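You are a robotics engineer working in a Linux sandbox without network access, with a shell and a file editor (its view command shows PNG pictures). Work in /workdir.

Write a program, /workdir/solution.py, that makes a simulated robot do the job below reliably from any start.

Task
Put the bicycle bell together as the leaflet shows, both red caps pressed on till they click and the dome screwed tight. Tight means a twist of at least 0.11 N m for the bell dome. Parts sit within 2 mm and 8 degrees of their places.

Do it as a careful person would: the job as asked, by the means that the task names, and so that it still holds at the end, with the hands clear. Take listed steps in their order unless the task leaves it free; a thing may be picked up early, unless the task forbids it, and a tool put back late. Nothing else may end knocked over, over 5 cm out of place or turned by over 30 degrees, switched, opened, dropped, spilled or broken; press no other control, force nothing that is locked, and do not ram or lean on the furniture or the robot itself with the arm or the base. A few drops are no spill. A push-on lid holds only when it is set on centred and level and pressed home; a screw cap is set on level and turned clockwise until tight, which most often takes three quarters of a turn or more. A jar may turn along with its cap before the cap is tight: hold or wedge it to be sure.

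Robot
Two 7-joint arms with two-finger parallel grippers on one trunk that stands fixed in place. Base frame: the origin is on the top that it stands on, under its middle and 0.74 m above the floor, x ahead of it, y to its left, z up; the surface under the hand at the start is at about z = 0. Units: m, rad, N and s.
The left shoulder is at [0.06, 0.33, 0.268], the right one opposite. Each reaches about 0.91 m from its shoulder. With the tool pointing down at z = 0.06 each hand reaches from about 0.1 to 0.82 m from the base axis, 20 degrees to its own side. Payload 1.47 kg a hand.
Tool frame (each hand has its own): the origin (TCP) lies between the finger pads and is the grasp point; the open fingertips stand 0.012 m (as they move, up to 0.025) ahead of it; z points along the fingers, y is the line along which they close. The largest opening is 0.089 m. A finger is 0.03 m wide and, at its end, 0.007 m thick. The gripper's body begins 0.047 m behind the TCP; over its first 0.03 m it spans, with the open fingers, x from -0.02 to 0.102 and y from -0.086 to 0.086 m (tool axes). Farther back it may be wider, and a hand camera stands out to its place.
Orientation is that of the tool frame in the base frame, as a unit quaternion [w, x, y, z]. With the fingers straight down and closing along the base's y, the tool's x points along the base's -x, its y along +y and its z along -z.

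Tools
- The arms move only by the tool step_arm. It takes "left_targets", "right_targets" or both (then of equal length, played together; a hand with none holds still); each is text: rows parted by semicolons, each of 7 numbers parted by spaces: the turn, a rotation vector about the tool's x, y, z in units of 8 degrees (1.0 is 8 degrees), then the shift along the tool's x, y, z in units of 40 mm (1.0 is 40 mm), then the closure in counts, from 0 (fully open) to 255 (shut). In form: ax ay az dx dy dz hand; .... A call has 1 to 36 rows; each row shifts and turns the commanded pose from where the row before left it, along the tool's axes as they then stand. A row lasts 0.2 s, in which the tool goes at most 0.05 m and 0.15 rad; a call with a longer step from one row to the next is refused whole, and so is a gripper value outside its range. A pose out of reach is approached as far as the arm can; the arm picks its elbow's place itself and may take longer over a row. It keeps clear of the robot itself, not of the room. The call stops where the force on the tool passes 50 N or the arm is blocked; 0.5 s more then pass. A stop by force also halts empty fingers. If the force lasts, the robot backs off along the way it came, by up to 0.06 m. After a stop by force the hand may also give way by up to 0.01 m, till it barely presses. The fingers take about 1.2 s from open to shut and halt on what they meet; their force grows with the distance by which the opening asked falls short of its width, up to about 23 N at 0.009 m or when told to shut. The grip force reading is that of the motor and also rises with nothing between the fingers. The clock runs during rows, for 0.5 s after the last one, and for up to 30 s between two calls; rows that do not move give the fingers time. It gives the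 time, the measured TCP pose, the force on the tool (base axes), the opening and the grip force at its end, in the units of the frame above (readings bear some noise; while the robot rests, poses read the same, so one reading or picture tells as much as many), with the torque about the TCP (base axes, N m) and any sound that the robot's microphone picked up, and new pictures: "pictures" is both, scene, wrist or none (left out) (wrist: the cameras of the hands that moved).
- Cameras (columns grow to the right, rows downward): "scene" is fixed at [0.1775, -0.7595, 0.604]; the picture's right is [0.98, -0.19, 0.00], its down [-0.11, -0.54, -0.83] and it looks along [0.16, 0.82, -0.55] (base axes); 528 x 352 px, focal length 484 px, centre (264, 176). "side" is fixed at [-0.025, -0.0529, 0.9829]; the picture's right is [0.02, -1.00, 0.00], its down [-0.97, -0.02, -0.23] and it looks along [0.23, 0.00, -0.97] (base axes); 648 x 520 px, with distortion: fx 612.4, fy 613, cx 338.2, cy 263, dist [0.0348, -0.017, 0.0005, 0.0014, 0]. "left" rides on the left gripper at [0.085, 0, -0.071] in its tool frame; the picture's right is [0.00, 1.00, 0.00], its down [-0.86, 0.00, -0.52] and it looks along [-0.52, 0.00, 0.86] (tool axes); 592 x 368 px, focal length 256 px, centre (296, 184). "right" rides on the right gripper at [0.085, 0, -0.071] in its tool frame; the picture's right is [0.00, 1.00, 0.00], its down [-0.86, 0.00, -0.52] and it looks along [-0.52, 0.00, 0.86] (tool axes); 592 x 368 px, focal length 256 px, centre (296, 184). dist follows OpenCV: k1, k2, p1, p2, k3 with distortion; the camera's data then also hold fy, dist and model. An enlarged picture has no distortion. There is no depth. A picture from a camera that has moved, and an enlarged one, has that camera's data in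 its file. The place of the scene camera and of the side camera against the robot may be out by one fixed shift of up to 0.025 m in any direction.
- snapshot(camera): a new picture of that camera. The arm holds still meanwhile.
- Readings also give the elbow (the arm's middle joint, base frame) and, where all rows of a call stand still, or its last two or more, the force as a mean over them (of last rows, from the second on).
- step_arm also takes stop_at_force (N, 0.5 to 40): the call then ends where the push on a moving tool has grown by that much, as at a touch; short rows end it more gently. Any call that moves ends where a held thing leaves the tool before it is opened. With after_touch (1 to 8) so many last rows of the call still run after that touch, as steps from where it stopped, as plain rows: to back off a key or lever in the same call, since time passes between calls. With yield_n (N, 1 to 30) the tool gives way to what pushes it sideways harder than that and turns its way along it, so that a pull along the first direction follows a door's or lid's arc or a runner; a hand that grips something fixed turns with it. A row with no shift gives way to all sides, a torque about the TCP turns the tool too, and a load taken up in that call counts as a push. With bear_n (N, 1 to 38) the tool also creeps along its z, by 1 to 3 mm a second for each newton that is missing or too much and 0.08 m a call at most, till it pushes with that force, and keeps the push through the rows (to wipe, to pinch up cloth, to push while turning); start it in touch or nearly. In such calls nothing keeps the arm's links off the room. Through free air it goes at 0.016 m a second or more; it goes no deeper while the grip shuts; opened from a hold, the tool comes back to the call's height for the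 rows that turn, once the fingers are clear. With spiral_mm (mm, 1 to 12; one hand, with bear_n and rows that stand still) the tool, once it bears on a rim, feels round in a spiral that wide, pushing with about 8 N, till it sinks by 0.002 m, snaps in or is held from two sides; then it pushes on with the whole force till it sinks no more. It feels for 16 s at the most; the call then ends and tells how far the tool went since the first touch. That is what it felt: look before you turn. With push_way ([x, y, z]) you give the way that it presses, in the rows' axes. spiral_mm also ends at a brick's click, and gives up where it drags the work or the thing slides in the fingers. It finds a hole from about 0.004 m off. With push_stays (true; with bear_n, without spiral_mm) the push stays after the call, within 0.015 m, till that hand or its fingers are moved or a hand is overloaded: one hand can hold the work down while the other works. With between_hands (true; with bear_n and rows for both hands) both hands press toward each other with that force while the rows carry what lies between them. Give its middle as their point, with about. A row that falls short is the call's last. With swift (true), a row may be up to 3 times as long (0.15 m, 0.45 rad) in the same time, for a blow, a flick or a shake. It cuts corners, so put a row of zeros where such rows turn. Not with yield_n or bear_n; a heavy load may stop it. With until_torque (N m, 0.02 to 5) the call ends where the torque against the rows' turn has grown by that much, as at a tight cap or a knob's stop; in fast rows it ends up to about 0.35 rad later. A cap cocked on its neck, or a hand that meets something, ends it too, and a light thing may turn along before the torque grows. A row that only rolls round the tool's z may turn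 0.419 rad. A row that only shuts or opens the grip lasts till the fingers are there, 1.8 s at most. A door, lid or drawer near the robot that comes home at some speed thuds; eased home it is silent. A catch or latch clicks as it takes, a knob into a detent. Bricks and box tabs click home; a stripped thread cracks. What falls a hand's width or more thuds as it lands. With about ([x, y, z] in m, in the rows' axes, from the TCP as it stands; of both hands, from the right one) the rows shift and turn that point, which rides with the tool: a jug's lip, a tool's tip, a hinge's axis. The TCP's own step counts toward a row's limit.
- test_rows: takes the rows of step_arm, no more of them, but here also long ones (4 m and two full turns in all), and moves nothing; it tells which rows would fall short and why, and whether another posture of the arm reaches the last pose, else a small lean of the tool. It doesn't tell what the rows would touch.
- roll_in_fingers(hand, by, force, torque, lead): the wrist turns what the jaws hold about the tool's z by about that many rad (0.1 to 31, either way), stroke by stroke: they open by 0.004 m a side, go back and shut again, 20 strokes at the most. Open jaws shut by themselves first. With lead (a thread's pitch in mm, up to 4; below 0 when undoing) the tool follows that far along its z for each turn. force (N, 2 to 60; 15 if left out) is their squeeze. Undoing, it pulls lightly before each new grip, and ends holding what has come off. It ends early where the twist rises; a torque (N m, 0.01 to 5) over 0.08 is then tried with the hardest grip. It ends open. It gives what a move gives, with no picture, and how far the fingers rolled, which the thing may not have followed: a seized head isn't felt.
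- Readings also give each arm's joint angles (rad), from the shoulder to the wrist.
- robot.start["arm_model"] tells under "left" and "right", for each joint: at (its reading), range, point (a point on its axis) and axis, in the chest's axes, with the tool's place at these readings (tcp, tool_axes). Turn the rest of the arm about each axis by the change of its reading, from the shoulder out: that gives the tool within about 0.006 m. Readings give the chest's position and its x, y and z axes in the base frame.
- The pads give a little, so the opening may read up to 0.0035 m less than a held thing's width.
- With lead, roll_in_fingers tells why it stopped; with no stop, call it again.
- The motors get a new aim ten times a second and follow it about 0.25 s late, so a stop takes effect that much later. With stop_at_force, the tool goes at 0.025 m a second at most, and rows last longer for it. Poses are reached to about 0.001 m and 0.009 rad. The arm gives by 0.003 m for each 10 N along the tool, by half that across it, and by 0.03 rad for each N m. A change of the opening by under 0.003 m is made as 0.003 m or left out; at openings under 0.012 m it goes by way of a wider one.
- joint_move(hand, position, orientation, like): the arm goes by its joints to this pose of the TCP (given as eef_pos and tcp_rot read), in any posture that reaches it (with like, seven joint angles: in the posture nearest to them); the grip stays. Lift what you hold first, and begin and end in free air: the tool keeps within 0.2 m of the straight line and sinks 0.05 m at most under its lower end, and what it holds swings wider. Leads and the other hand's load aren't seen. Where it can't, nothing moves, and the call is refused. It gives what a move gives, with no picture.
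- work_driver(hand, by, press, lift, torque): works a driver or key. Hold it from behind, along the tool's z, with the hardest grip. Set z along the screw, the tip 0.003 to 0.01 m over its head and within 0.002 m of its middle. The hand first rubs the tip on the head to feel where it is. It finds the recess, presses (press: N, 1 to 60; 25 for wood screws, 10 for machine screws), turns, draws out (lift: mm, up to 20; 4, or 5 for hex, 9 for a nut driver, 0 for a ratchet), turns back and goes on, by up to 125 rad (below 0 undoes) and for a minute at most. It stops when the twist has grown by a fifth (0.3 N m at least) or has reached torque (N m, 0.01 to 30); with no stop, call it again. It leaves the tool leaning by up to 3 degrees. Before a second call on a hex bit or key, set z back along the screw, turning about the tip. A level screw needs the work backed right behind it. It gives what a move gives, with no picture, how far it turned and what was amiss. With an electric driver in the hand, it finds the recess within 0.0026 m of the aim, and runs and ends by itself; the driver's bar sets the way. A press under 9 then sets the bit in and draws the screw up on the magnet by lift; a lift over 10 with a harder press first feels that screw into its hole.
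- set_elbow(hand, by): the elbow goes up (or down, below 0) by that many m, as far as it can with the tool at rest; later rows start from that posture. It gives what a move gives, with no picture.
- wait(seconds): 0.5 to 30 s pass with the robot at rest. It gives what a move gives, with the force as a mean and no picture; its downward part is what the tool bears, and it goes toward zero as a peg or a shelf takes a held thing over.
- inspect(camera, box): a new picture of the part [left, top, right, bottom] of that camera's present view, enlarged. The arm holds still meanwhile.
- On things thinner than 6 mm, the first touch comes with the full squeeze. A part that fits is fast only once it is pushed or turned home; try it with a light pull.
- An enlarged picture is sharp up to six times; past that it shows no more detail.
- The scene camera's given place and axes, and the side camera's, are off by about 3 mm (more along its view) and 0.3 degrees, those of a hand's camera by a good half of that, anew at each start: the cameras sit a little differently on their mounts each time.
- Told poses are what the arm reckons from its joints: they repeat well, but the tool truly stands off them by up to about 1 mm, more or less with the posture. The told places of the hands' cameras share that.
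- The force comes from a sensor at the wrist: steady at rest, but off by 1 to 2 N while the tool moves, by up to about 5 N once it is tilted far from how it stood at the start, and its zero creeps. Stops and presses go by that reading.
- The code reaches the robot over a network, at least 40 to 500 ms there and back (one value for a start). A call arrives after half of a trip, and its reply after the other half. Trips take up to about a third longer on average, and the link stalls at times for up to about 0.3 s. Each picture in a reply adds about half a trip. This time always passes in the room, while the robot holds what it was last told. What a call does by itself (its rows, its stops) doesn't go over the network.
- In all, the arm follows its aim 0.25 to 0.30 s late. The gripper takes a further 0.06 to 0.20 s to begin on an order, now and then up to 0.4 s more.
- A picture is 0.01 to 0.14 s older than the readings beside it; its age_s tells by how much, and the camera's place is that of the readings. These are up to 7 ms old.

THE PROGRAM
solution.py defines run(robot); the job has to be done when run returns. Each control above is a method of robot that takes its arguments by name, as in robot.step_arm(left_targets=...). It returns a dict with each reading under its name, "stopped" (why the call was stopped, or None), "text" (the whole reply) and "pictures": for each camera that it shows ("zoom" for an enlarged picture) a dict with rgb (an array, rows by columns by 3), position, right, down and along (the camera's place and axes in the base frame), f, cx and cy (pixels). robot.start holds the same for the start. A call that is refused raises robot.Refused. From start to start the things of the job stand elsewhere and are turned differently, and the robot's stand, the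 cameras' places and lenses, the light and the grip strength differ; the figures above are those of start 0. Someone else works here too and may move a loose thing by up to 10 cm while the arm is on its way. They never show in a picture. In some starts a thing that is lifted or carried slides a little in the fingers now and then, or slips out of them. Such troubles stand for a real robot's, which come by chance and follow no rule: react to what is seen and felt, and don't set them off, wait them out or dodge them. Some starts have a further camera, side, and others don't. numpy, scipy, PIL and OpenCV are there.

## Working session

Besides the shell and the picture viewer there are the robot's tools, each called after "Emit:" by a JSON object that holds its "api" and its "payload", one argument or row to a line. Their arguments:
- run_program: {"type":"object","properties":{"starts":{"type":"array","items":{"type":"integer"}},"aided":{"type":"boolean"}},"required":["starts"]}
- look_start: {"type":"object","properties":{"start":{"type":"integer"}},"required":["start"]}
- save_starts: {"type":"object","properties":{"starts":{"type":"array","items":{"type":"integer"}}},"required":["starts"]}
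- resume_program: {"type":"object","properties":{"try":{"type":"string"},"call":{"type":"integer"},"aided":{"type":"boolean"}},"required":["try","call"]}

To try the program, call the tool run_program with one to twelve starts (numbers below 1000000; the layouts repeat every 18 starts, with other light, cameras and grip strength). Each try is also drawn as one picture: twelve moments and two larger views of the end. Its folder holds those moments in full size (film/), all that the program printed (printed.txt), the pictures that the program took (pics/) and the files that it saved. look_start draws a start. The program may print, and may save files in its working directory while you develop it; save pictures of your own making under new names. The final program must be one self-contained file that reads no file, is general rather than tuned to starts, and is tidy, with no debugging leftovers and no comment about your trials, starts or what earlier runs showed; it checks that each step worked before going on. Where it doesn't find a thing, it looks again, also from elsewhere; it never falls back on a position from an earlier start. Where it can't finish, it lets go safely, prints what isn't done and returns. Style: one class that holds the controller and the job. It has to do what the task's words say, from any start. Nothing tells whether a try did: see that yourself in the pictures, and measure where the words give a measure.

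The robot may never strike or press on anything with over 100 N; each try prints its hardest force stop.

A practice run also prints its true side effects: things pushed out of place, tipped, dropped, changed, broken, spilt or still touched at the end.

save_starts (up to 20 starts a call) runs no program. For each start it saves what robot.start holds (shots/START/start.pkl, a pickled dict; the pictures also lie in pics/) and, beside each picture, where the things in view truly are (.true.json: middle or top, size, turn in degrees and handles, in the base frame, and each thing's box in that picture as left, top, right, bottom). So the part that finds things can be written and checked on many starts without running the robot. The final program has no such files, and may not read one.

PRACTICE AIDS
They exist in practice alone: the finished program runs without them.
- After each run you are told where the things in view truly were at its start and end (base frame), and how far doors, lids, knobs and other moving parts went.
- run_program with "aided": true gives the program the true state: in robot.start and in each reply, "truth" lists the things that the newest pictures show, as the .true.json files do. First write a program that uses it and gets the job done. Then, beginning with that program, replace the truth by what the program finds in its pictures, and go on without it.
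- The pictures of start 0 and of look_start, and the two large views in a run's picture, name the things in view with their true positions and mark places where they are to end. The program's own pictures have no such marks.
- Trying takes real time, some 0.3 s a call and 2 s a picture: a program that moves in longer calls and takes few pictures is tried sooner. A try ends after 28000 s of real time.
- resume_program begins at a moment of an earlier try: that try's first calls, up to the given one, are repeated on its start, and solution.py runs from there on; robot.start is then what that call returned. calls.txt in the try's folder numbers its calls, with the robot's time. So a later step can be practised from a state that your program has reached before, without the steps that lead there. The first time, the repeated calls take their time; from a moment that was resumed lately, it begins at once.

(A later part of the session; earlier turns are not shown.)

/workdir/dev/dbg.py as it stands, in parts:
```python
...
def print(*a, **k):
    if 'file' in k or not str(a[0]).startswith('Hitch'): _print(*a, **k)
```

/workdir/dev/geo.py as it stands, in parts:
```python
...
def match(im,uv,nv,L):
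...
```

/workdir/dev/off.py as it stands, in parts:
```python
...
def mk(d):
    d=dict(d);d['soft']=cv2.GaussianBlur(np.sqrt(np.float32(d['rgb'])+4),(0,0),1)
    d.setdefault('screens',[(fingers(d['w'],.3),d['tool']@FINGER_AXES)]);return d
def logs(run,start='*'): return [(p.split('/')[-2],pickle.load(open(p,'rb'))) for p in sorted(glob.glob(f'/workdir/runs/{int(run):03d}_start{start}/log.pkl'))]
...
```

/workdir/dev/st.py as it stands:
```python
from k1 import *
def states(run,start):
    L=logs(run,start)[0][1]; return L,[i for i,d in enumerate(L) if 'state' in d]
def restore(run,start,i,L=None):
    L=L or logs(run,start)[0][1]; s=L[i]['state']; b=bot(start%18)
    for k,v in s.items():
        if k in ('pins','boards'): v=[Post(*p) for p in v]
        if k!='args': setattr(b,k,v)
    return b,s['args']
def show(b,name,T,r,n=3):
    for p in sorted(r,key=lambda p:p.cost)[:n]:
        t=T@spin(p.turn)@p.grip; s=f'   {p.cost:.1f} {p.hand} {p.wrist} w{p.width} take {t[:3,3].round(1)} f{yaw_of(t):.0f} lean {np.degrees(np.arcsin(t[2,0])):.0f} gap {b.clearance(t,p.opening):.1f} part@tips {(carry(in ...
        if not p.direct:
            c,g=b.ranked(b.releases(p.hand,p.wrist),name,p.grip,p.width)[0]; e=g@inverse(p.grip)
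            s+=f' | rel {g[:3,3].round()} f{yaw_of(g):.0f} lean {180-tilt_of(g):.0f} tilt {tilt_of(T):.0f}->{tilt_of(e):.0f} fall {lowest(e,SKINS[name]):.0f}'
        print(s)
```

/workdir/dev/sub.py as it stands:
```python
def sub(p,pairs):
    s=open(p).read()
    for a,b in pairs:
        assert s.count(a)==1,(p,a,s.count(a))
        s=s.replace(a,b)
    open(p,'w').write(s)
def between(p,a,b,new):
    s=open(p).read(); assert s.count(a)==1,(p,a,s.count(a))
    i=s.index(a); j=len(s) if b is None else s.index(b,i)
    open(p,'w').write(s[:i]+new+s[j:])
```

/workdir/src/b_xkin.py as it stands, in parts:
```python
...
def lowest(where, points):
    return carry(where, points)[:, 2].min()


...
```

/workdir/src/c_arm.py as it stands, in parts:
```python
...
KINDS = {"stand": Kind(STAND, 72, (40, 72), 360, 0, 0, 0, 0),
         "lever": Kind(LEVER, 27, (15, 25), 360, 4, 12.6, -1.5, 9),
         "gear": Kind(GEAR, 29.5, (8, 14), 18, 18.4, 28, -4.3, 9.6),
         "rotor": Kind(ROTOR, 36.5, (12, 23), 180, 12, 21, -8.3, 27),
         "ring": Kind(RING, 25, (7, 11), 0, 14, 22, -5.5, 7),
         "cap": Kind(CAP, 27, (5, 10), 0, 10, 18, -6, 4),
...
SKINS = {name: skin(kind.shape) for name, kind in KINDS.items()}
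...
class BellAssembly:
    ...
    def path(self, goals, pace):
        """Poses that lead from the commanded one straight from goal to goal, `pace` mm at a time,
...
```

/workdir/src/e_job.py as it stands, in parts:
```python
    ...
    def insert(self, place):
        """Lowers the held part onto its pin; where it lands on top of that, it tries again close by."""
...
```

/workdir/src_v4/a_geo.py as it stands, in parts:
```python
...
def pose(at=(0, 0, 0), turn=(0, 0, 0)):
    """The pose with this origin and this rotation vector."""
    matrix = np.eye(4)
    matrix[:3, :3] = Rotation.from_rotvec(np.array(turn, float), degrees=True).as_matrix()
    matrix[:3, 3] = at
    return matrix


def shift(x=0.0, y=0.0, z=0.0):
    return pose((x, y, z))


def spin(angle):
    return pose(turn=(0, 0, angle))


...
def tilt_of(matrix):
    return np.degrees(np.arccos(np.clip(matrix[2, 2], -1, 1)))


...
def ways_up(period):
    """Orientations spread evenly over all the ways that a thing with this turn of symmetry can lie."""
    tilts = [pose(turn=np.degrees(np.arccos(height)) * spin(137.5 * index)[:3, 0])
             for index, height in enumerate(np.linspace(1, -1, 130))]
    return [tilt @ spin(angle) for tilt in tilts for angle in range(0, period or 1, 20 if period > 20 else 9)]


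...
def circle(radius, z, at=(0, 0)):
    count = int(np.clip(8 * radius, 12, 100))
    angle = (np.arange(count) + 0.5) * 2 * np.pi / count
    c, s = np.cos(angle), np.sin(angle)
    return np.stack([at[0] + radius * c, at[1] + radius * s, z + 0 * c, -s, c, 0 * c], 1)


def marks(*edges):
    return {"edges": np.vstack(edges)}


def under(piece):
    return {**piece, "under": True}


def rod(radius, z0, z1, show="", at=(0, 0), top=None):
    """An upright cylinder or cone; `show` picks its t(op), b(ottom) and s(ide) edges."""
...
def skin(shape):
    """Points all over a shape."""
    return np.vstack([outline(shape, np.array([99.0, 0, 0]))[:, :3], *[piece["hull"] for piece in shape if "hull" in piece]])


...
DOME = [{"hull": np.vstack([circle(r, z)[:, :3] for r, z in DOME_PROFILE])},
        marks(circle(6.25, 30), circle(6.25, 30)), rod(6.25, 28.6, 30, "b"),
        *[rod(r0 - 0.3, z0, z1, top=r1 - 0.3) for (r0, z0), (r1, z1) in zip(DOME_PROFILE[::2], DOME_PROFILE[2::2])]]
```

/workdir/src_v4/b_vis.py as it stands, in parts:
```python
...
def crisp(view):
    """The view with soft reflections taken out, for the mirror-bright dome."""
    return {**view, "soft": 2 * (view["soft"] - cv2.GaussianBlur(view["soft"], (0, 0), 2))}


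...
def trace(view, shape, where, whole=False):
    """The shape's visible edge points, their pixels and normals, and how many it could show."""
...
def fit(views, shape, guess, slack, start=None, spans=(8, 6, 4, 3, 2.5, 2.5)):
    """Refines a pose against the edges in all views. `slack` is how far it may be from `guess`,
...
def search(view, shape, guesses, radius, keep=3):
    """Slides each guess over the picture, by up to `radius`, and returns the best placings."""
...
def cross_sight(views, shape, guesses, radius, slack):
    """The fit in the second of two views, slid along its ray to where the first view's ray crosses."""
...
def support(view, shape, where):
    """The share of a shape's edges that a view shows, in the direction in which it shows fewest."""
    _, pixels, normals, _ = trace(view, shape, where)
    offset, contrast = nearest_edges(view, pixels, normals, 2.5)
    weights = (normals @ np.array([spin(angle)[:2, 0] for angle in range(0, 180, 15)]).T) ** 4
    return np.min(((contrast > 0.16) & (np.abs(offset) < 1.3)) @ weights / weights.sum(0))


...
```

Emit:
{"api": "run_program", "payload": {
  "starts": [406,407,408,409,410,411,412,413]
}}

```text
start 406: the program ran to its end; ended at 1388 s after 725 calls; force stops 0; side effects: none; picture: runs/033_start406/film.png
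truly, at the start (base frame, m): thumb lever middle [0.25, 0.61, 0.027], turned -78.0 degrees; white gear middle [0.189, 0.599, 0.025], turned -78.0 degrees; yellow striker rotor middle [0.142, 0.59, 0.029], turned -78.0 degrees; brass striker ring middle [0.28, 0.309, 0.024], turned -84.0 degrees; brass striker ring middle [0.286, 0.258, 0.024], turned -84.0 degrees; red peg cap middle [0.234, 0.305, 0.024], turned -84.0 degrees; red peg cap middle [0.24, 0.253, 0.024], turned -84.0 degrees; bell dome middle [0.358, 0.358, 0.021], turned -138.0 degrees; red knurled ring middle [0.293, 0.048, 0.026], turned -90.0 degrees; rusty sprocket middle [0.293, 0.128, 0.026], turned -90.0 degrees; cassette leaflet middle [0.504, -0.12, 0.133], turned -90.0 degrees; gold sprocket middle [0.217, 0.088, 0.026], turned -90.0 degrees; new silver sprocket middle [0.217, 0.012, 0.026], turned -90.0 degrees; sprocket board middle [0.255, 0.088, 0.014], turned -90.0 degrees; bell leaflet middle [0.545, 0.425, 0.133], turned -83.0 degrees; black sprocket middle [0.217, 0.164, 0.026], turned -90.0 degrees
truly, at the end (base frame, m): thumb lever middle [0.212, 0.436, 0.079], turned -90.0 degrees; white gear middle [0.235, 0.426, 0.077], turned -162.0 degrees; yellow striker rotor middle [0.235, 0.44, 0.084], turned -90.0 degrees; brass striker ring middle [0.236, 0.456, 0.087], turned 34.0 degrees; brass striker ring middle [0.235, 0.425, 0.087], turned -132.0 degrees; red peg cap middle [0.235, 0.456, 0.093], turned -48.0 degrees; red peg cap middle [0.235, 0.425, 0.093], turned 30.0 degrees; bell dome middle [0.235, 0.44, 0.094], turned -151.0 degrees
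Stopped: test over.
Not done: dome.

start 407: the program ran to its end; ended at 852 s after 469 calls; force stops 0; side effects: none; picture: runs/033_start407/film.png
truly, at the start (base frame, m): thumb lever middle [0.287, 0.141, 0.027], turned -74.0 degrees; white gear middle [0.227, 0.125, 0.025], turned -74.0 degrees; yellow striker rotor middle [0.181, 0.112, 0.029], turned -74.0 degrees; brass striker ring middle [0.159, -0.148, 0.024], turned -113.0 degrees; brass striker ring middle [0.139, -0.196, 0.024], turned -113.0 degrees; red peg cap middle [0.117, -0.13, 0.024], turned -113.0 degrees; red peg cap middle [0.097, -0.178, 0.024], turned -113.0 degrees; bell dome middle [0.32, -0.125, 0.015], turned -123.0 degrees; rusty sprocket middle [0.293, -0.372, 0.026], turned -90.0 degrees; black sprocket middle [0.217, -0.336, 0.026], turned -90.0 degrees; red knurled ring middle [0.293, -0.452, 0.026], turned -90.0 degrees; bell leaflet middle [0.546, -0.053, 0.133], turned -83.0 degrees; gold sprocket middle [0.217, -0.412, 0.026], turned -90.0 degrees; sprocket board middle [0.255, -0.412, 0.014], turned -90.0 degrees; gear board middle [0.239, 0.129, 0.014], turned -74.0 degrees; new silver sprocket middle [0.217, -0.488, 0.026], turned -90.0 degrees
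truly, at the end (base frame, m): 
Stopped: the ring could not be fitted.
Not done: ring, ring, cap, cap, dome.

start 408: the program ran to its end; ended at 1874 s after 932 calls; force stops 0; side effects: none; picture: runs/033_start408/film.png
truly, at the start (base frame, m): thumb lever middle [0.329, 0.104, 0.027], turned -89.0 degrees; white gear middle [0.267, 0.105, 0.025], turned -89.0 degrees; yellow striker rotor middle [0.219, 0.104, 0.029], turned -89.0 degrees; brass striker ring middle [0.151, -0.173, 0.024], turned -87.0 degrees; brass striker ring middle [0.154, -0.225, 0.024], turned -87.0 degrees; red peg cap middle [0.105, -0.175, 0.024], turned -87.0 degrees; red peg cap middle [0.108, -0.227, 0.024], turned -87.0 degrees; bell dome middle [0.32, -0.176, 0.015], turned -96.0 degrees; rusty sprocket middle [0.293, -0.372, 0.026], turned -90.0 degrees; red knurled ring middle [0.293, -0.452, 0.026], turned -90.0 degrees; gear board middle [0.279, 0.105, 0.014], turned -89.0 degrees; bell leaflet middle [0.542, -0.099, 0.133], turned -90.0 degrees; black sprocket middle [0.217, -0.336, 0.026], turned -90.0 degrees; sprocket board middle [0.255, -0.412, 0.014], turned -90.0 degrees; new silver sprocket middle [0.217, -0.488, 0.026], turned -90.0 degrees; cassette leaflet middle [0.504, -0.62, 0.133], turned -90.0 degrees
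truly, at the end (base frame, m): thumb lever middle [0.212, -0.064, 0.079], turned -90.0 degrees; white gear middle [0.235, -0.074, 0.077], turned -164.0 degrees; yellow striker rotor middle [0.235, -0.06, 0.084], turned -88.0 degrees; brass striker ring middle [0.234, -0.044, 0.087], turned 142.0 degrees; brass striker ring middle [0.235, -0.075, 0.087], turned -69.0 degrees; red peg cap middle [0.234, -0.044, 0.093], turned 78.0 degrees; red peg cap middle [0.235, -0.075, 0.093], turned -76.0 degrees; bell dome middle [0.249, 0.478, 0.015], turned 158.0 degrees
Stopped: test over.
Not done: dome.

start 409: the program ran to its end; ended at 1255 s after 740 calls; force stops 0; side effects: none; picture: runs/033_start409/film.png
truly, at the start (base frame, m): thumb lever middle [0.292, 0.657, 0.027], turned -71.0 degrees; white gear middle [0.233, 0.639, 0.025], turned -71.0 degrees; yellow striker rotor middle [0.188, 0.624, 0.029], turned -71.0 degrees; brass striker ring middle [0.27, 0.359, 0.024], turned -84.0 degrees; brass striker ring middle [0.275, 0.308, 0.024], turned -84.0 degrees; red peg cap middle [0.224, 0.354, 0.024], turned -84.0 degrees; red peg cap middle [0.23, 0.303, 0.024], turned -84.0 degrees; bell dome middle [0.13, 0.456, 0.015], turned -179.0 degrees; cassette leaflet middle [0.504, -0.07, 0.133], turned -90.0 degrees; red knurled ring middle [0.293, 0.098, 0.026], turned -90.0 degrees; rusty sprocket middle [0.293, 0.178, 0.026], turned -90.0 degrees; new silver sprocket middle [0.217, 0.062, 0.026], turned -90.0 degrees; gold sprocket middle [0.217, 0.138, 0.026], turned -90.0 degrees; sprocket board middle [0.255, 0.138, 0.014], turned -90.0 degrees; gear board middle [0.245, 0.643, 0.014], turned -71.0 degrees; black sprocket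 middle [0.217, 0.214, 0.026], turned -90.0 degrees
truly, at the end (base frame, m): thumb lever middle [0.212, 0.486, 0.079], turned -86.0 degrees; white gear middle [0.235, 0.476, 0.077], turned -162.0 degrees; yellow striker rotor middle [0.235, 0.49, 0.084], turned -90.0 degrees; brass striker ring middle [0.235, 0.506, 0.086], turned -163.0 degrees; brass striker ring middle [0.1, 0.252, 0.002], turned -76.0 degrees; red peg cap middle [0.223, 0.353, 0.024], turned -84.0 degrees; red peg cap middle [0.229, 0.301, 0.024], turned -84.0 degrees; bell dome middle [0.13, 0.456, 0.015], turned -179.0 degrees
Stopped: the ring could not be fitted.
Not done: ring, cap, cap, dome.

start 410: the program ran to its end; ended at 2091 s after 1027 calls; force stops 2, the hardest at 64 N; side effects: none; picture: runs/033_start410/film.png
truly, at the start (base frame, m): thumb lever middle [0.238, 0.603, 0.027], turned -121.0 degrees; white gear middle [0.186, 0.636, 0.025], turned -121.0 degrees; yellow striker rotor middle [0.145, 0.66, 0.029], turned -121.0 degrees; brass striker ring middle [0.267, 0.331, 0.024], turned -75.0 degrees; brass striker ring middle [0.281, 0.281, 0.024], turned -75.0 degrees; red peg cap middle [0.223, 0.319, 0.024], turned -75.0 degrees; red peg cap middle [0.236, 0.269, 0.024], turned -75.0 degrees; bell dome middle [0.144, 0.46, 0.015], turned 98.0 degrees; cassette leaflet middle [0.504, -0.12, 0.133], turned -90.0 degrees; gear board middle [0.196, 0.63, 0.014], turned -121.0 degrees; red knurled ring middle [0.293, 0.048, 0.026], turned -90.0 degrees; rusty sprocket middle [0.293, 0.128, 0.026], turned -90.0 degrees; new silver sprocket middle [0.217, 0.012, 0.026], turned -90.0 degrees; sprocket board middle [0.255, 0.088, 0.014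], turned -90.0 degrees; gold sprocket middle [0.217, 0.088, 0.026], turned -90.0 degrees; black sprocket middle [0.217, 0.164, 0.026], turned -90.0 degrees
truly, at the end (base frame, m): thumb lever middle [0.213, 0.436, 0.079], turned -81.0 degrees; white gear middle [0.235, 0.426, 0.077], turned 149.0 degrees; yellow striker rotor middle [0.235, 0.44, 0.084], turned -101.0 degrees; brass striker ring middle [0.238, 0.456, 0.087], turned 3.0 degrees; brass striker ring middle [0.232, 0.425, 0.087], turned -160.0 degrees; red peg cap middle [0.238, 0.456, 0.093], turned 96.0 degrees; red peg cap middle [0.232, 0.425, 0.093], turned 53.0 degrees; bell dome middle [0.18, 0.48, 0.015], turned 62.0 degrees
Stopped: test over.
Not done: dome.

start 411: the program ran to its end; ended at 1576 s after 751 calls; force stops 0; side effects: none; picture: runs/033_start411/film.png
truly, at the start (base frame, m): thumb lever middle [0.284, 0.18, 0.027], turned -84.0 degrees; white gear middle [0.223, 0.176, 0.025], turned -84.0 degrees; yellow striker rotor middle [0.175, 0.172, 0.029], turned -84.0 degrees; brass striker ring middle [0.287, -0.102, 0.024], turned -91.0 degrees; brass striker ring middle [0.285, -0.154, 0.024], turned -91.0 degrees; red peg cap middle [0.241, -0.101, 0.024], turned -91.0 degrees; red peg cap middle [0.24, -0.153, 0.024], turned -91.0 degrees; bell dome middle [0.39, -0.021, 0.015], turned 170.0 degrees; rusty sprocket middle [0.293, -0.272, 0.026], turned -90.0 degrees; dome board middle [0.302, -0.129, 0.013], turned -91.0 degrees; black sprocket middle [0.217, -0.236, 0.026], turned -90.0 degrees; gear board middle [0.234, 0.178, 0.014], turned -84.0 degrees; bell leaflet middle [0.548, 0.017, 0.133], turned -92.0 degrees; red knurled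 ring middle [0.293, -0.352, 0.026], turned -90.0 degrees; gold sprocket middle [0.217, -0.312, 0.026], turned -90.0 degrees; sprocket board middle [0.255, -0.312, 0.014], turned -90.0 degrees
truly, at the end (base frame, m): thumb lever middle [0.212, 0.036, 0.079], turned -90.0 degrees; white gear middle [0.235, 0.026, 0.077], turned -162.0 degrees; yellow striker rotor middle [0.235, 0.04, 0.084], turned 90.0 degrees; brass striker ring middle [0.235, 0.056, 0.087], turned -31.0 degrees; brass striker ring middle [0.235, 0.025, 0.087], turned -55.0 degrees; red peg cap middle [0.235, 0.056, 0.093], turned -51.0 degrees; red peg cap middle [0.235, 0.025, 0.093], turned 84.0 degrees; bell dome middle [0.235, 0.04, 0.094], turned -42.0 degrees
Stopped: test over.
Not done: dome.

start 412: the program ran to its end; ended at 1177 s after 651 calls; force stops 0; side effects: none; picture: runs/033_start412/film.png
truly, at the start (base frame, m): thumb lever middle [0.327, 0.109, 0.027], turned -95.0 degrees; white gear middle [0.266, 0.116, 0.025], turned -95.0 degrees; yellow striker rotor middle [0.218, 0.12, 0.029], turned -95.0 degrees; brass striker ring middle [0.176, -0.172, 0.024], turned -104.0 degrees; brass striker ring middle [0.163, -0.222, 0.024], turned -104.0 degrees; red peg cap middle [0.131, -0.16, 0.024], turned -104.0 degrees; red peg cap middle [0.119, -0.211, 0.024], turned -104.0 degrees; bell dome middle [0.329, 0.002, 0.015], turned -153.0 degrees; bell leaflet middle [0.53, -0.029, 0.133], turned -93.0 degrees; gear board middle [0.278, 0.115, 0.014], turned -95.0 degrees; rusty sprocket middle [0.293, -0.372, 0.026], turned -90.0 degrees; black sprocket middle [0.217, -0.336, 0.026], turned -90.0 degrees; red knurled ring middle [0.293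, -0.452, 0.026], turned -90.0 degrees; gold sprocket middle [0.217, -0.412, 0.026], turned -90.0 degrees; sprocket board middle [0.255, -0.412, 0.014], turned -90.0 degrees; dome board middle [0.185, -0.201, 0.013], turned -104.0 degrees
truly, at the end (base frame, m): thumb lever middle [0.212, -0.064, 0.079], turned -92.0 degrees; white gear middle [0.235, -0.074, 0.077], turned -162.0 degrees; yellow striker rotor middle [0.235, -0.06, 0.084], turned -89.0 degrees; brass striker ring middle [0.235, -0.044, 0.086], turned 152.0 degrees; brass striker ring middle [0.195, -0.094, 0.002], turned -33.0 degrees; red peg cap middle [0.131, -0.16, 0.024], turned -104.0 degrees; red peg cap middle [0.119, -0.211, 0.024], turned -104.0 degrees; bell dome middle [0.329, 0.002, 0.015], turned -153.0 degrees
Stopped: the ring could not be fitted.
Not done: ring, cap, cap, dome.

start 413: the program ran to its end; ended at 903 s after 453 calls; force stops 0; side effects: none; picture: runs/033_start413/film.png
truly, at the start (base frame, m): thumb lever middle [0.331, 0.186, 0.027], turned -97.0 degrees; white gear middle [0.27, 0.196, 0.025], turned -97.0 degrees; yellow striker rotor middle [0.222, 0.202, 0.029], turned -97.0 degrees; brass striker ring middle [0.271, -0.088, 0.024], turned -96.0 degrees; brass striker ring middle [0.266, -0.14, 0.024], turned -96.0 degrees; red peg cap middle [0.225, -0.083, 0.024], turned -96.0 degrees; red peg cap middle [0.22, -0.135, 0.024], turned -96.0 degrees; bell dome middle [0.103, 0.024, 0.015], turned 59.0 degrees; bell leaflet middle [0.523, -0.025, 0.133], turned -88.0 degrees; gear board middle [0.282, 0.194, 0.014], turned -97.0 degrees; dome board middle [0.284, -0.116, 0.013], turned -96.0 degrees; rusty sprocket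 middle [0.293, -0.272, 0.026], turned -90.0 degrees; black sprocket middle [0.217, -0.236, 0.026], turned -90.0 degrees; red knurled ring middle [0.293, -0.352, 0.026], turned -90.0 degrees; gold sprocket middle [0.217, -0.312, 0.026], turned -90.0 degrees; sprocket board middle [0.255, -0.312, 0.014], turned -90.0 degrees
truly, at the end (base frame, m): thumb lever middle [0.212, 0.036, 0.079], turned -93.0 degrees; white gear middle [0.235, 0.026, 0.077], turned -161.0 degrees; yellow striker rotor middle [0.235, 0.04, 0.084], turned -91.0 degrees; brass striker ring middle [0.313, 0.394, 0.002], turned -171.0 degrees; brass striker ring middle [0.264, -0.14, 0.024], turned -95.0 degrees; red peg cap middle [0.222, -0.085, 0.024], turned -96.0 degrees; red peg cap middle [0.218, -0.136, 0.024], turned -95.0 degrees; bell dome middle [0.103, 0.024, 0.015], turned 59.0 degrees
Stopped: the ring could not be fitted.
Not done: ring, ring, cap, cap, dome.
```

```bash
cd /workdir; python3 dev/rec.py 33
```

```text
start406 OKl OKg OKr 
  DROP ring @259,435,189 <v51 288,394,2 t1 l-1> OKr 
  DROP ring @281,258,128 <v65 286,258,24 t0 l21> OKr 
  DROP cap @260,247,145 <v79 180,219,4 t89 l-1> rel(40/19/17) <v84 356,677,5 t87 l-1> rel(40/17/13) <v89 359,579,4 t89 l-1> rel(40/56/4) <v94 349,590,-1 t179 l-1> rel(55/95/16) <v99 336,675,-1 t177 l-1> rel(55/96/21) <v104 363,666,4 t89 l-1> rel(40/43/12) <v109 361,583,6 t0 l-1> OKc 
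  DROP cap @235,420,173 OKc 
  DROP dome @356,330,133 <v138 360,337,8 t17 l-1> 
  DROP dome @382,417,145 <v144 288,238,10 t4 l8> OKd 
start407 OKl OKg OKr 
  DROP ring @236,-36,167 ?x2 <v66 219,-41,75 t30 l69> H:no_hand_can_get_at ...x8 
start408 OKl OKg OKr 
  DROP ring @151,-178,82 <v49 131,-174,11 t0 l8> OKr 
  DROP ring @154,-225,129 <v63 153,-227,27 t1 l24> OKr 
  DROP cap @88,-178,133 ?x8 <v96 39,-141,5 t87 l-0> rel(20/48/7) <v101 312,318,7 t1 l-0> OKc 
  DROP cap @190,-57,204 ?x4 <v132 178,66,6 t0 l-1> H:fingers_cannot_get_rou <v137 179,66,6 t1 l-1> H:fingers_cannot_get_rou <v142 179,66,6 t1 l-1> OKc 
  DROP dome @273,-148,137 <v164 355,-73,31 t126 l-1> H:is_not_in_fingers <v169 352,-79,30 t163 l-1> rel(65/70/0) <v174 354,341,39 t166 l8> H:is_no_longer_where_it_ <v179 355,247,30 t146 l-1> rel(20/97/6) <v184 332,335,39 t162 l8> H:is_not_in_fingers <v189 308,323,30 t162 l-1> rel(65/82/1) <v194 248,477,30 t177 l-1> H:no_hand_can_get_at ...x8 
start409 OKl OKg OKr 
  DROP ring @251,290,144 <v51 244,287,11 t1 l8> OKr 
  DROP ring @190,455,200 <v66 100,251,2 t0 l-1> H:no_hand_can_get_at ...x3 <v80 100,252,2 t1 l-1> ? <v85 245,474,93 t51 l86> H:is_no_longer_where_it_ <v94 100,251,2 t0 l-1> ?x4 <v108 100,251,2 t1 l-1> ?x9 <v128 101,251,3 t2 l-1> ? <v131 219,464,68 t77 l60> H:no_hand_can_get_at <v138 100,251,2 t1 l-1> ? <v142 235,506,86 t34 l79> ?x2 <v147 100,251,2 t1 l-1> ?x6 <v160 234,507,86 t20 l81> ?x2 <v167 101,252,3 t1 l-1> ?x4 <v179 100,251,2 t1 l-1> ? <v182 241,478,86 t62 l78> H:no_hand_can_get_at <v185 100,251,2 t1 l-1> ?x4 <v193 100,251,2 t1 l-1> ?x6 <v208 235,506,86 t25 l81> ?x2 <v215 101,251,3 t1 l-1> ? <v220 232,471,104 t76 l96> H:no_hand_can_get_at <v224 100,251,2 t0 l-1> ? <v227 240,478,84 t62 l76> H:no_hand_can_get_at 
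start410 OKl H:has_slipped_out_of_fin ?x5 <v41 198,548,1 t177 l-0> rel(55/95/16) <v46 345,715,10 t32 l-0> H:is_not_in_fingers <v51 350,720,10 t3 l-0> OKg OKr 
  DROP ring @276,324,129 <v77 280,319,11 t1 l8> OKr 
  DROP ring @250,415,189 <v95 397,410,3 t2 l-1> OKr 
  DROP cap @220,294,129 <v109 223,299,15 t1 l8> OKc 
  DROP cap @235,275,126 <v125 236,268,26 t0 l19> OKc H:fingers_cannot_get_rou <v144 145,459,0 t2 l-0> 
  DROP dome @237,440,186 <v151 183,479,23 t53 l-0> H:is_no_longer_where_it_ ...x3 <v171 182,481,22 t51 l-0> <v173 272,504,6 t14 l-0> H:is_no_longer_where_it_ <v178 183,481,22 t50 l-0> <v180 246,475,29 t93 l-0> H:no_hand_can_get_at <v183 182,480,22 t51 l-0> <v185 248,479,28 t79 l-0> H:no_hand_can_get_at <v188 183,481,22 t50 l-0> <v190 264,498,1 t3 l-0> H:is_no_longer_where_it_ <v195 182,480,22 t50 l-0> <v197 267,506,5 t11 l-0> H:is_no_longer_where_it_ <v202 180,480,30 t174 l-0> <v204 246,482,28 t82 l-0> H:is_not_in_fingers <v209 182,481,22 t50 l-0> ? <v213 244,452,75 t31 l60> 
  DROP dome @221,432,83 <v219 185,479,25 t62 l-0> ?x3 <v228 271,489,6 t13 l-0> H:is_no_longer_where_it_ <v234 183,480,22 t50 l-0> <v236 247,477,29 t87 l-0> H:no_hand_can_get_at <v239 182,481,21 t47 l-0> <v241 266,498,2 t5 l-0> H:is_no_longer_where_it_ 
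start411 OKl OKg OKr 
  DROP ring @288,-95,110 <v48 288,-102,25 t0 l22> OKr 
  DROP ring @247,-167,136 <v64 254,-165,12 t1 l9> H:has_slipped_out_of_fin <v69 252,-171,12 t0 l9> OKr 
  DROP cap @238,-95,111 <v83 241,-102,28 t0 l21> OKc 
  DROP cap @235,-159,111 <v99 222,-149,14 t89 l8> rel(55/20/17) <v104 296,394,5 t86 l-0> rel(55/16/19) <v109 260,487,0 t179 l-0> rel(65/86/19) <v114 317,369,5 t88 l-0> H:is_no_longer_where_it_ <v119 264,314,7 t1 l-0> OKc H:has_slipped_out_of_fin <v139 397,-41,0 t1 l-0> 
  DROP dome @236,40,181 <v146 247,102,23 t54 l-0> H:is_no_longer_where_it_ ...x5 <v167 245,76,28 t82 l-0> ? <v172 235,39,81 t4 l79> OKd 
start412 OKl OKg OKr 
  DROP ring @221,-26,187 ?x2 <v60 222,-38,90 t70 l82> H:is_no_longer_where_it_ ?x5 <v82 163,67,2 t0 l-1> OKr 
  DROP ring @190,-95,200 ?x10 <v124 195,-94,3 t3 l-1> H:no_hand_can_get_at ?x2 <v133 235,-43,87 t2 l84> ? <v138 235,-330,7 t64 l-1> H:is_no_longer_where_it_ ...x5 <v210 235,-44,87 t31 l80> ?x7 <v231 195,-94,3 t4 l-1> H:no_hand_can_get_at ?x2 <v240 240,-74,85 t43 l78> H:no_hand_can_get_at 
start413 OKl OKg OKr 
  DROP ring @275,-83,94 ?x2 <v59 238,53,84 t62 l76> H:no_hand_can_get_at ...x5 <v159 221,-90,15 t89 l8> rel(40/35/7) <v165 313,394,5 t20 l-1> H:is_no_longer_where_it_ <v170 313,394,4 t19 l-1> H:is_no_longer_where_it_ 
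```

```bash
cd /workdir; python3 - <<'E'
import sys; sys.path.insert(0,'dev')
from sub import *
between('src/b_vis.py',"def fullest(",None,'''def can_rest(where, points):
    """Whether a thing with these points could lie so on a level top: no small tilt lowers its middle."""
    points = points - (points.min(0) + points.max(0)) / 2
    tilts = [pose(turn=14 * spin(angle)[:3, 0]) for angle in range(0, 360, 45)]
    return max(lowest(tilt @ shift(*-where[:3, 3]) @ where, points) for tilt in tilts) < (
        lowest(where, points) - where[2, 3] + 0.3)


def fullest(views, shape, starts, slack):
    """The distinct good fits from these starts, first those that explain most of the views and can rest."""
    def merit(result):
        where, share = result
        shown = sum(len(trace(view, shape, where)[0]) for view in views)
        return share ** 3 * shown * (1 + can_rest(where, skin(shape)))

    fits = [fit(views, shape, start, slack, spans=(12, 9, 6, 4, 3, 2.5, 2.5)) for start in starts]
    distinct = []
    for where, share in sorted(fits, key=merit, reverse=True):
        if (share > 0.55 and all(np.abs(where - other)[:3, :3].max() > 0.2 for other in distinct)
                and min(support(view, shape, where) for view in views) > 0.35):
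            distinct.append(where)
    return distinct
''')
E
cd dev; cat > ex.py <<'E'
from st import *
def examine(name,L,i,place,verbose=4,screens=[]):
    kind=KINDS[name]; middle=(SKINS[name].min(0)+SKINS[name].max(0))/2; prepare=crisp if name=='dome' else dict
    slack=(10,10,10,15,15,15 if kind.period else .1)
    V=[mk(L[i]),mk(L[i+1])]
    for v in V: v['screens']=v['screens']+screens
    first=prepare(V[0]); guesses=[shift(*place)@w@shift(*-middle) for w in ways_up(kind.period)]
    def D(vs,f): return [(tuple(w[:3,3].round().astype(int).tolist()),round(tilt_of(w)),round(fit(vs,kind.shape,w,(.01,)*6,spans=(2.5,))[1],2),sum(len(trace(v,kind.shape,w)[0]) for v in vs),'R'*int(can_rest(w,SKINS[name]))) for w in f[:verbose]]
    fits=fullest([first],kind.shape,search(first,kind.shape,guesses,10,120),slack)[:12]
    print('  1:',D([first],fits))
    if not fits: return
    views=[prepare(V[1]),first]; crossed=[cross_sight(views,kind.shape,[w],20,slack)[0] for w in fits]
    r=fullest(views,kind.shape,crossed,slack); print('  2:',D(views,r)); return r
def cases(run,start,name):
    import re
    for l in open(f'/workdir/runs/{run:03d}_start{start}/trace.txt'):
        m=re.match(r'   EXAMINE (\w+) \[(.*?)\] v(\d+)-(\d+) \[',l)
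        if m and m.group(1)==name: yield int(m.group(3)),np.array(m.group(2).split(),float)
if __name__=='__main__':
  for s,name,sel in ((410,'dome',(144,151,173,180,213)),(411,'dome',(139,146,172)),(408,'dome',(164,169,174,179,194)),(406,'dome',(138,144)),(413,'ring',(165,))):
    L=logs(33,s)[0][1]
    for i,p in cases(33,s,name):
        if i in sel: print(s,i,p); examine(name,L,i,p,3)
E
sed -i 's/^if __name__.*/if False:/' k1.py; time python3 ex.py | sed 's/np.float64//g'; python3 show2.py 33 4 0.56 410:151,152,173,180 408:164,169,179,194 411:146,147 413:165,166 raw
```

```text
410 144 [144. 463.  20.]
  1: [((142, 458, -2), 4, (0.84), 239, 'R'), ((147, 459, 3), 57, (0.62), 248, ''), ((143, 457, -11), 12, (0.6), 244, '')]
  2: [((144, 459, -1), 2, (0.81), 481, 'R'), ((147, 451, -5), 16, (0.59), 484, ''), ((149, 460, 5), 112, (0.68), 224, '')]
410 151 [175. 473.  20.]
  1: [((152, 468, -20), 50, (0.75), 217, ''), ((180, 481, 19), 90, (0.7), 214, ''), ((174, 477, 9), 67, (0.76), 159, '')]
  2: [((180, 480, 30), 175, (0.82), 188, 'R'), ((179, 479, 18), 52, (0.73), 385, ''), ((177, 477, 13), 54, (0.72), 372, '')]
410 173 [268. 505.  20.]
  1: [((248, 472, -19), 38, (0.57), 237, '')]
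  2: []
410 180 [265. 482.  20.]
  1: [((238, 470, 9), 82, (0.66), 243, ''), ((243, 473, 20), 89, (0.57), 229, ''), ((249, 467, 1), 64, (0.55), 239, '')]
  2: [((238, 471, 9), 82, (0.57), 489, '')]
410 213 [274. 437.  97.]
  1: [((265, 451, 91), 34, (0.6), 245, ''), ((266, 457, 101), 70, (0.63), 200, ''), ((273, 453, 89), 32, (0.62), 247, '')]
  2: [((244, 452, 74), 31, (0.6), 483, '')]
411 139 [398. -41.  20.]
  1: [((397, -41, 0), 1, (0.93), 237, 'R'), ((397, -41, 5), 176, (0.78), 108, 'R'), ((400, -53, -5), 22, (0.65), 239, '')]
  2: [((397, -41, 0), 1, (0.91), 477, 'R'), ((397, -40, 8), 171, (0.7), 212, 'R'), ((401, -52, -2), 22, (0.63), 476, '')]
411 146 [265.  91.  20.]
  1: [((250, 70, -3), 56, (0.58), 243, ''), ((237, 92, -5), 47, (0.59), 228, ''), ((245, 109, 14), 58, (0.55), 229, '')]
  2: []
411 172 [234.  35.  97.]
  1: [((232, 38, 77), 3, (0.92), 239, 'R'), ((237, 40, 95), 172, (0.76), 110, 'R'), ((238, 43, 91), 152, (0.94), 106, '')]
  2: [((235, 39, 81), 4, (0.92), 481, 'R'), ((237, 41, 89), 144, (0.95), 204, ''), ((237, 41, 89), 145, (0.93), 204, '')]
408 164 [348. -75.  20.]
  1: [((349, -75, 30), 170, (0.91), 106, 'R'), ((343, -76, -3), 24, (0.87), 237, ''), ((349, -74, 25), 178, (0.88), 104, 'R')]
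  2: [((349, -75, 29), 170, (0.92), 214, 'R'), ((349, -75, 29), 164, (0.95), 218, ''), ((351, -74, 17), 72, (0.71), 412, '')]
408 169 [350. -81.  20.]
  1: [((353, -80, 23), 176, (0.85), 106, 'R'), ((353, -79, 30), 169, (0.94), 108, ''), ((354, -77, 22), 146, (0.94), 108, '')]
  2: [((353, -80, 25), 175, (0.87), 216, 'R'), ((353, -79, 30), 168, (0.91), 218, ''), ((353, -80, 30), 167, (0.88), 220, '')]
408 174 [350. 337.  20.]
  1: [((352, 339, 30), 178, 1.0, 102, 'R'), ((353, 340, 34), 173, (0.96), 104, 'R'), ((348, 338, 12), 19, (0.78), 237, '')]
  2: [((353, 340, 34), 172, (0.92), 212, 'R'), ((353, 339, 32), 179, (0.88), 210, 'R'), ((352, 340, 35), 167, (0.91), 214, '')]
408 179 [352. 242.  20.]
  1: [((354, 245, 36), 174, (0.96), 108, 'R'), ((354, 245, 36), 174, (0.95), 108, 'R'), ((353, 244, 19), 68, (0.78), 213, '')]
  2: [((354, 245, 36), 173, (0.93), 212, 'R'), ((354, 245, 36), 173, (0.93), 212, 'R'), ((355, 247, 31), 147, (0.92), 216, '')]
408 194 [246. 479.  20.]
  1: [((249, 477, 31), 179, (0.97), 108, 'R'), ((249, 477, 30), 173, (0.93), 108, 'R'), ((249, 477, 30), 173, (0.92), 108, 'R')]
  2: [((248, 477, 29), 177, (0.95), 220, 'R'), ((248, 477, 28), 172, (0.94), 218, 'R'), ((248, 477, 28), 172, (0.92), 218, 'R')]
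406 138 [360. 338.  20.]
  1: [((359, 337, 7), 17, (0.9), 241, ''), ((359, 339, 14), 171, (0.77), 104, 'R'), ((359, 338, 5), 2, (0.57), 237, 'R')]
  2: [((359, 337, 7), 17, (0.87), 478, ''), ((360, 338, 6), 2, (0.57), 477, 'R'), ((360, 339, 14), 168, (0.82), 210, '')]
406 144 [288. 234.  20.]
  1: [((287, 238, 9), 4, (0.89), 240, 'R'), ((289, 241, 15), 115, (0.79), 110, ''), ((289, 242, 16), 114, (0.77), 110, '')]
  2: [((287, 237, 9), 4, (0.86), 482, 'R'), ((290, 246, 7), 20, (0.56), 493, ''), ((285, 232, 3), 75, (0.55), 260, '')]
413 165 [316. 397.  20.]
  1: [((314, 395, 6), 178, (0.94), 125, 'R'), ((314, 395, 7), 177, (0.94), 125, 'R'), ((314, 395, 7), 178, (0.95), 125, 'R')]
  2: [((312, 394, 2), 9, (0.79), 249, ''), ((312, 394, -1), 169, (0.58), 254, ''), ((312, 394, -1), 169, (0.59), 254, '')]
real	0m53.659s
user	0m50.405s
sys	0m1.043s
```

View /workdir/v/a.png

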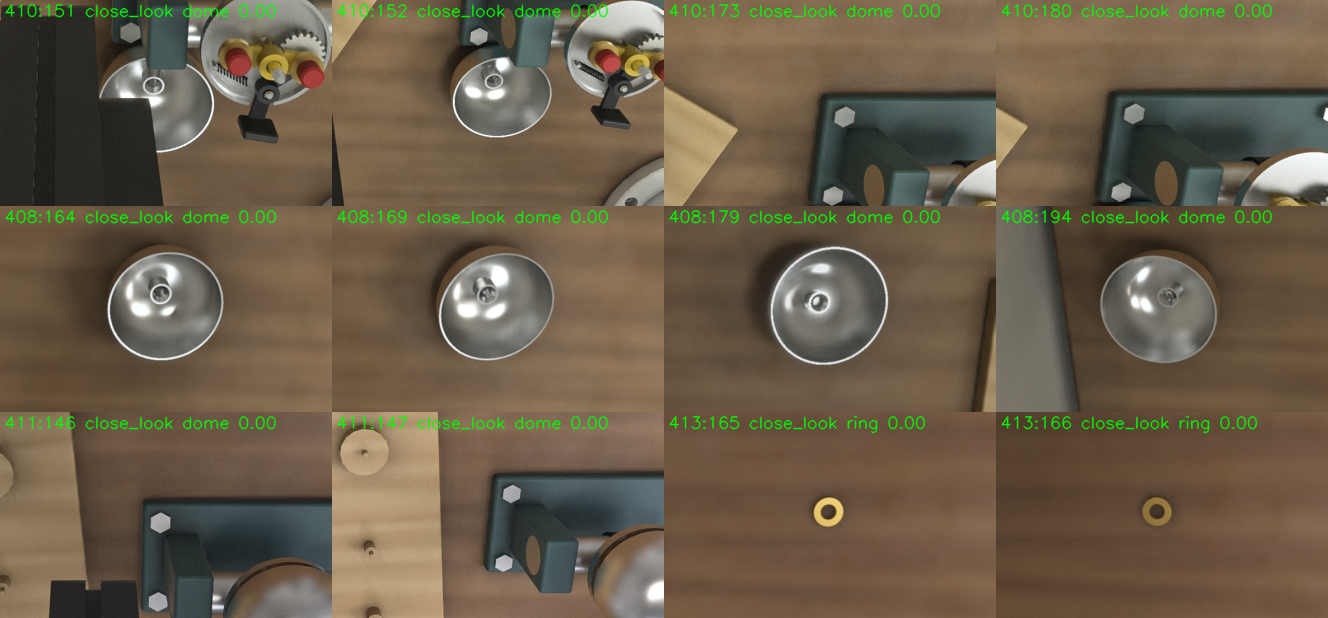

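```bash
cd /workdir; python3 - <<'E'
import sys; sys.path.insert(0,'dev')
from sub import *
sub('src/a_geo.py',[('''        marks(circle(6.25, 30), circle(6.25, 30)), rod(6.25, 28.6, 30, "b"),
''','''        marks(circle(6.25, 30), circle(6.25, 30)), rod(6.25, 28.6, 30, "b"), under(marks(circle(28, -0.1))),
''')])
E
cd dev; cat > ex2.py <<'E'
from ex import *
import re,io,contextlib
for run,s in [(33,k) for k in range(406,414)]+[(32,404),(32,405)]:
    L=logs(run,s)[0][1]; T=open(f'/workdir/runs/{run:03d}_start{s}/trace.txt').read().split('\n'); out=[]; seen=[]
    for n,l in enumerate(T):
        m=re.match(r'   EXAMINE (\w+) \[(.*?)\] v(\d+)-(\d+) \[',l)
        if not m or int(m.group(4))-int(m.group(3))!=1: continue
        name,i,p=m.group(1),int(m.group(3)),np.array(m.group(2).split(),float)
        if any(np.linalg.norm(p-q)<5 for q in seen): continue
        seen.append(p)
        nxt=[f for d in L[i+2:i+4] for f in d['fits'] if d['name']=='hover' and f[0]==name]
        if not nxt or nxt[-1][2]<.6: continue
        true=nxt[-1][1]; old=L[i]['fits'][-1][1]
        with contextlib.redirect_stdout(io.StringIO()): r=examine(name,L,i,p,0)
        if not r: out.append(f'{name[:2]}{i}:none'); continue
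        v=mk(L[i]); v=crisp(v) if name=='dome' else v
        new,q=fit([v],KINDS[name].shape,r[0],(10,10,10,15,15,15 if KINDS[name].period else .1))
        A=lambda w:round(np.degrees(np.arccos(np.clip((abs if name=='ring' else float)(w[:3,2]@true[:3,2]),-1,1))))
        out.append(f'{name[:2]}{i}:t{tilt_of(true):.0f} {A(old)}/{A(r[0])}/{A(new)} q{q:.2f}')
    print(s,' | '.join(out),flush=True)
E
time python3 ex2.py
```

```text
406 ri51:t0 1/1/1 q0.99 | ri65:t0 0/0/1 q0.98 | ca79:t88 1/1/0 q0.95 | ca84:t86 1/1/1 q0.95 | ca89:t88 1/1/1 q0.91 | ca94:t180 1/1/0 q0.93 | ca99:t180 3/2/1 q0.94 | ca104:t88 0/1/2 q0.97 | do138:t15 1/1/1 q0.90 | do144:t4 2/2/1 q0.89
407 
408 ri49:t1 0/0/1 q0.92 | ri63:t0 1/1/1 q0.99 | ca96:t88 2/2/1 q0.85 | ca101:t0 1/1/1 q0.99 | ca132:t0 0/1/1 q0.90 | ca137:t0 1/1/2 q0.86 | do169:t164 3/6/6 q0.90 | do189:t162 0/1/1 q0.96 | do209:t139 6/20/20 q0.73
409 ri51:t0 1/1/1 q0.99
410 ge46:t34 2/2/0 q1.00 | ge51:t0 3/3/1 q0.98 | ri77:t0 1/1/1 q1.00 | ri95:t0 1/1/1 q0.97 | ca109:t0 1/1/1 q0.89 | ca125:t0 0/0/0 q0.90 | do144:t1 1/1/1 q0.83 | do213:t32 1/2/1 q0.64
411 ri64:t0 1/1/2 q0.99 | ri69:t0 0/1/1 q1.00 | ca83:t0 0/0/0 q0.94 | ca99:t88 1/1/1 q0.89 | ca104:t87 0/0/1 q0.84 | ca109:t180 1/1/2 q0.93 | ca119:t0 1/1/1 q0.97 | do139:t1 1/1/1 q0.92 | do172:t4 1/1/1 q0.95
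412 ri82:t0 0/0/0 q0.92
413 
404 le53:t3 1/1/1 q0.87 | le81:t162 1/1/1 q0.67 | le131:t162 1/1/1 q0.69 | le190:t90 1/1/1 q0.78 | le195:t3 0/0/0 q0.87 | ge209:t180 2/2/1 q0.79 | ge234:t34 2/2/1 q0.90 | ge239:t33 2/2/1 q0.88 | ge259:t180 6/6/15 q0.82 | ge264:t180 2/2/2 q0.81 | ge269:t180 3/3/1 q0.83
405 le26:t176 1/1/0 q0.70 | le31:t90 1/1/1 q0.78 | le36:t90 0/0/0 q0.78 | le41:t0 2/2/2 q0.88 | le51:t1 1/1/2 q0.89 | le57:t1 1/2/2 q0.88
real	4m29.727s
user	4m22.461s
sys	0m0.754s
```

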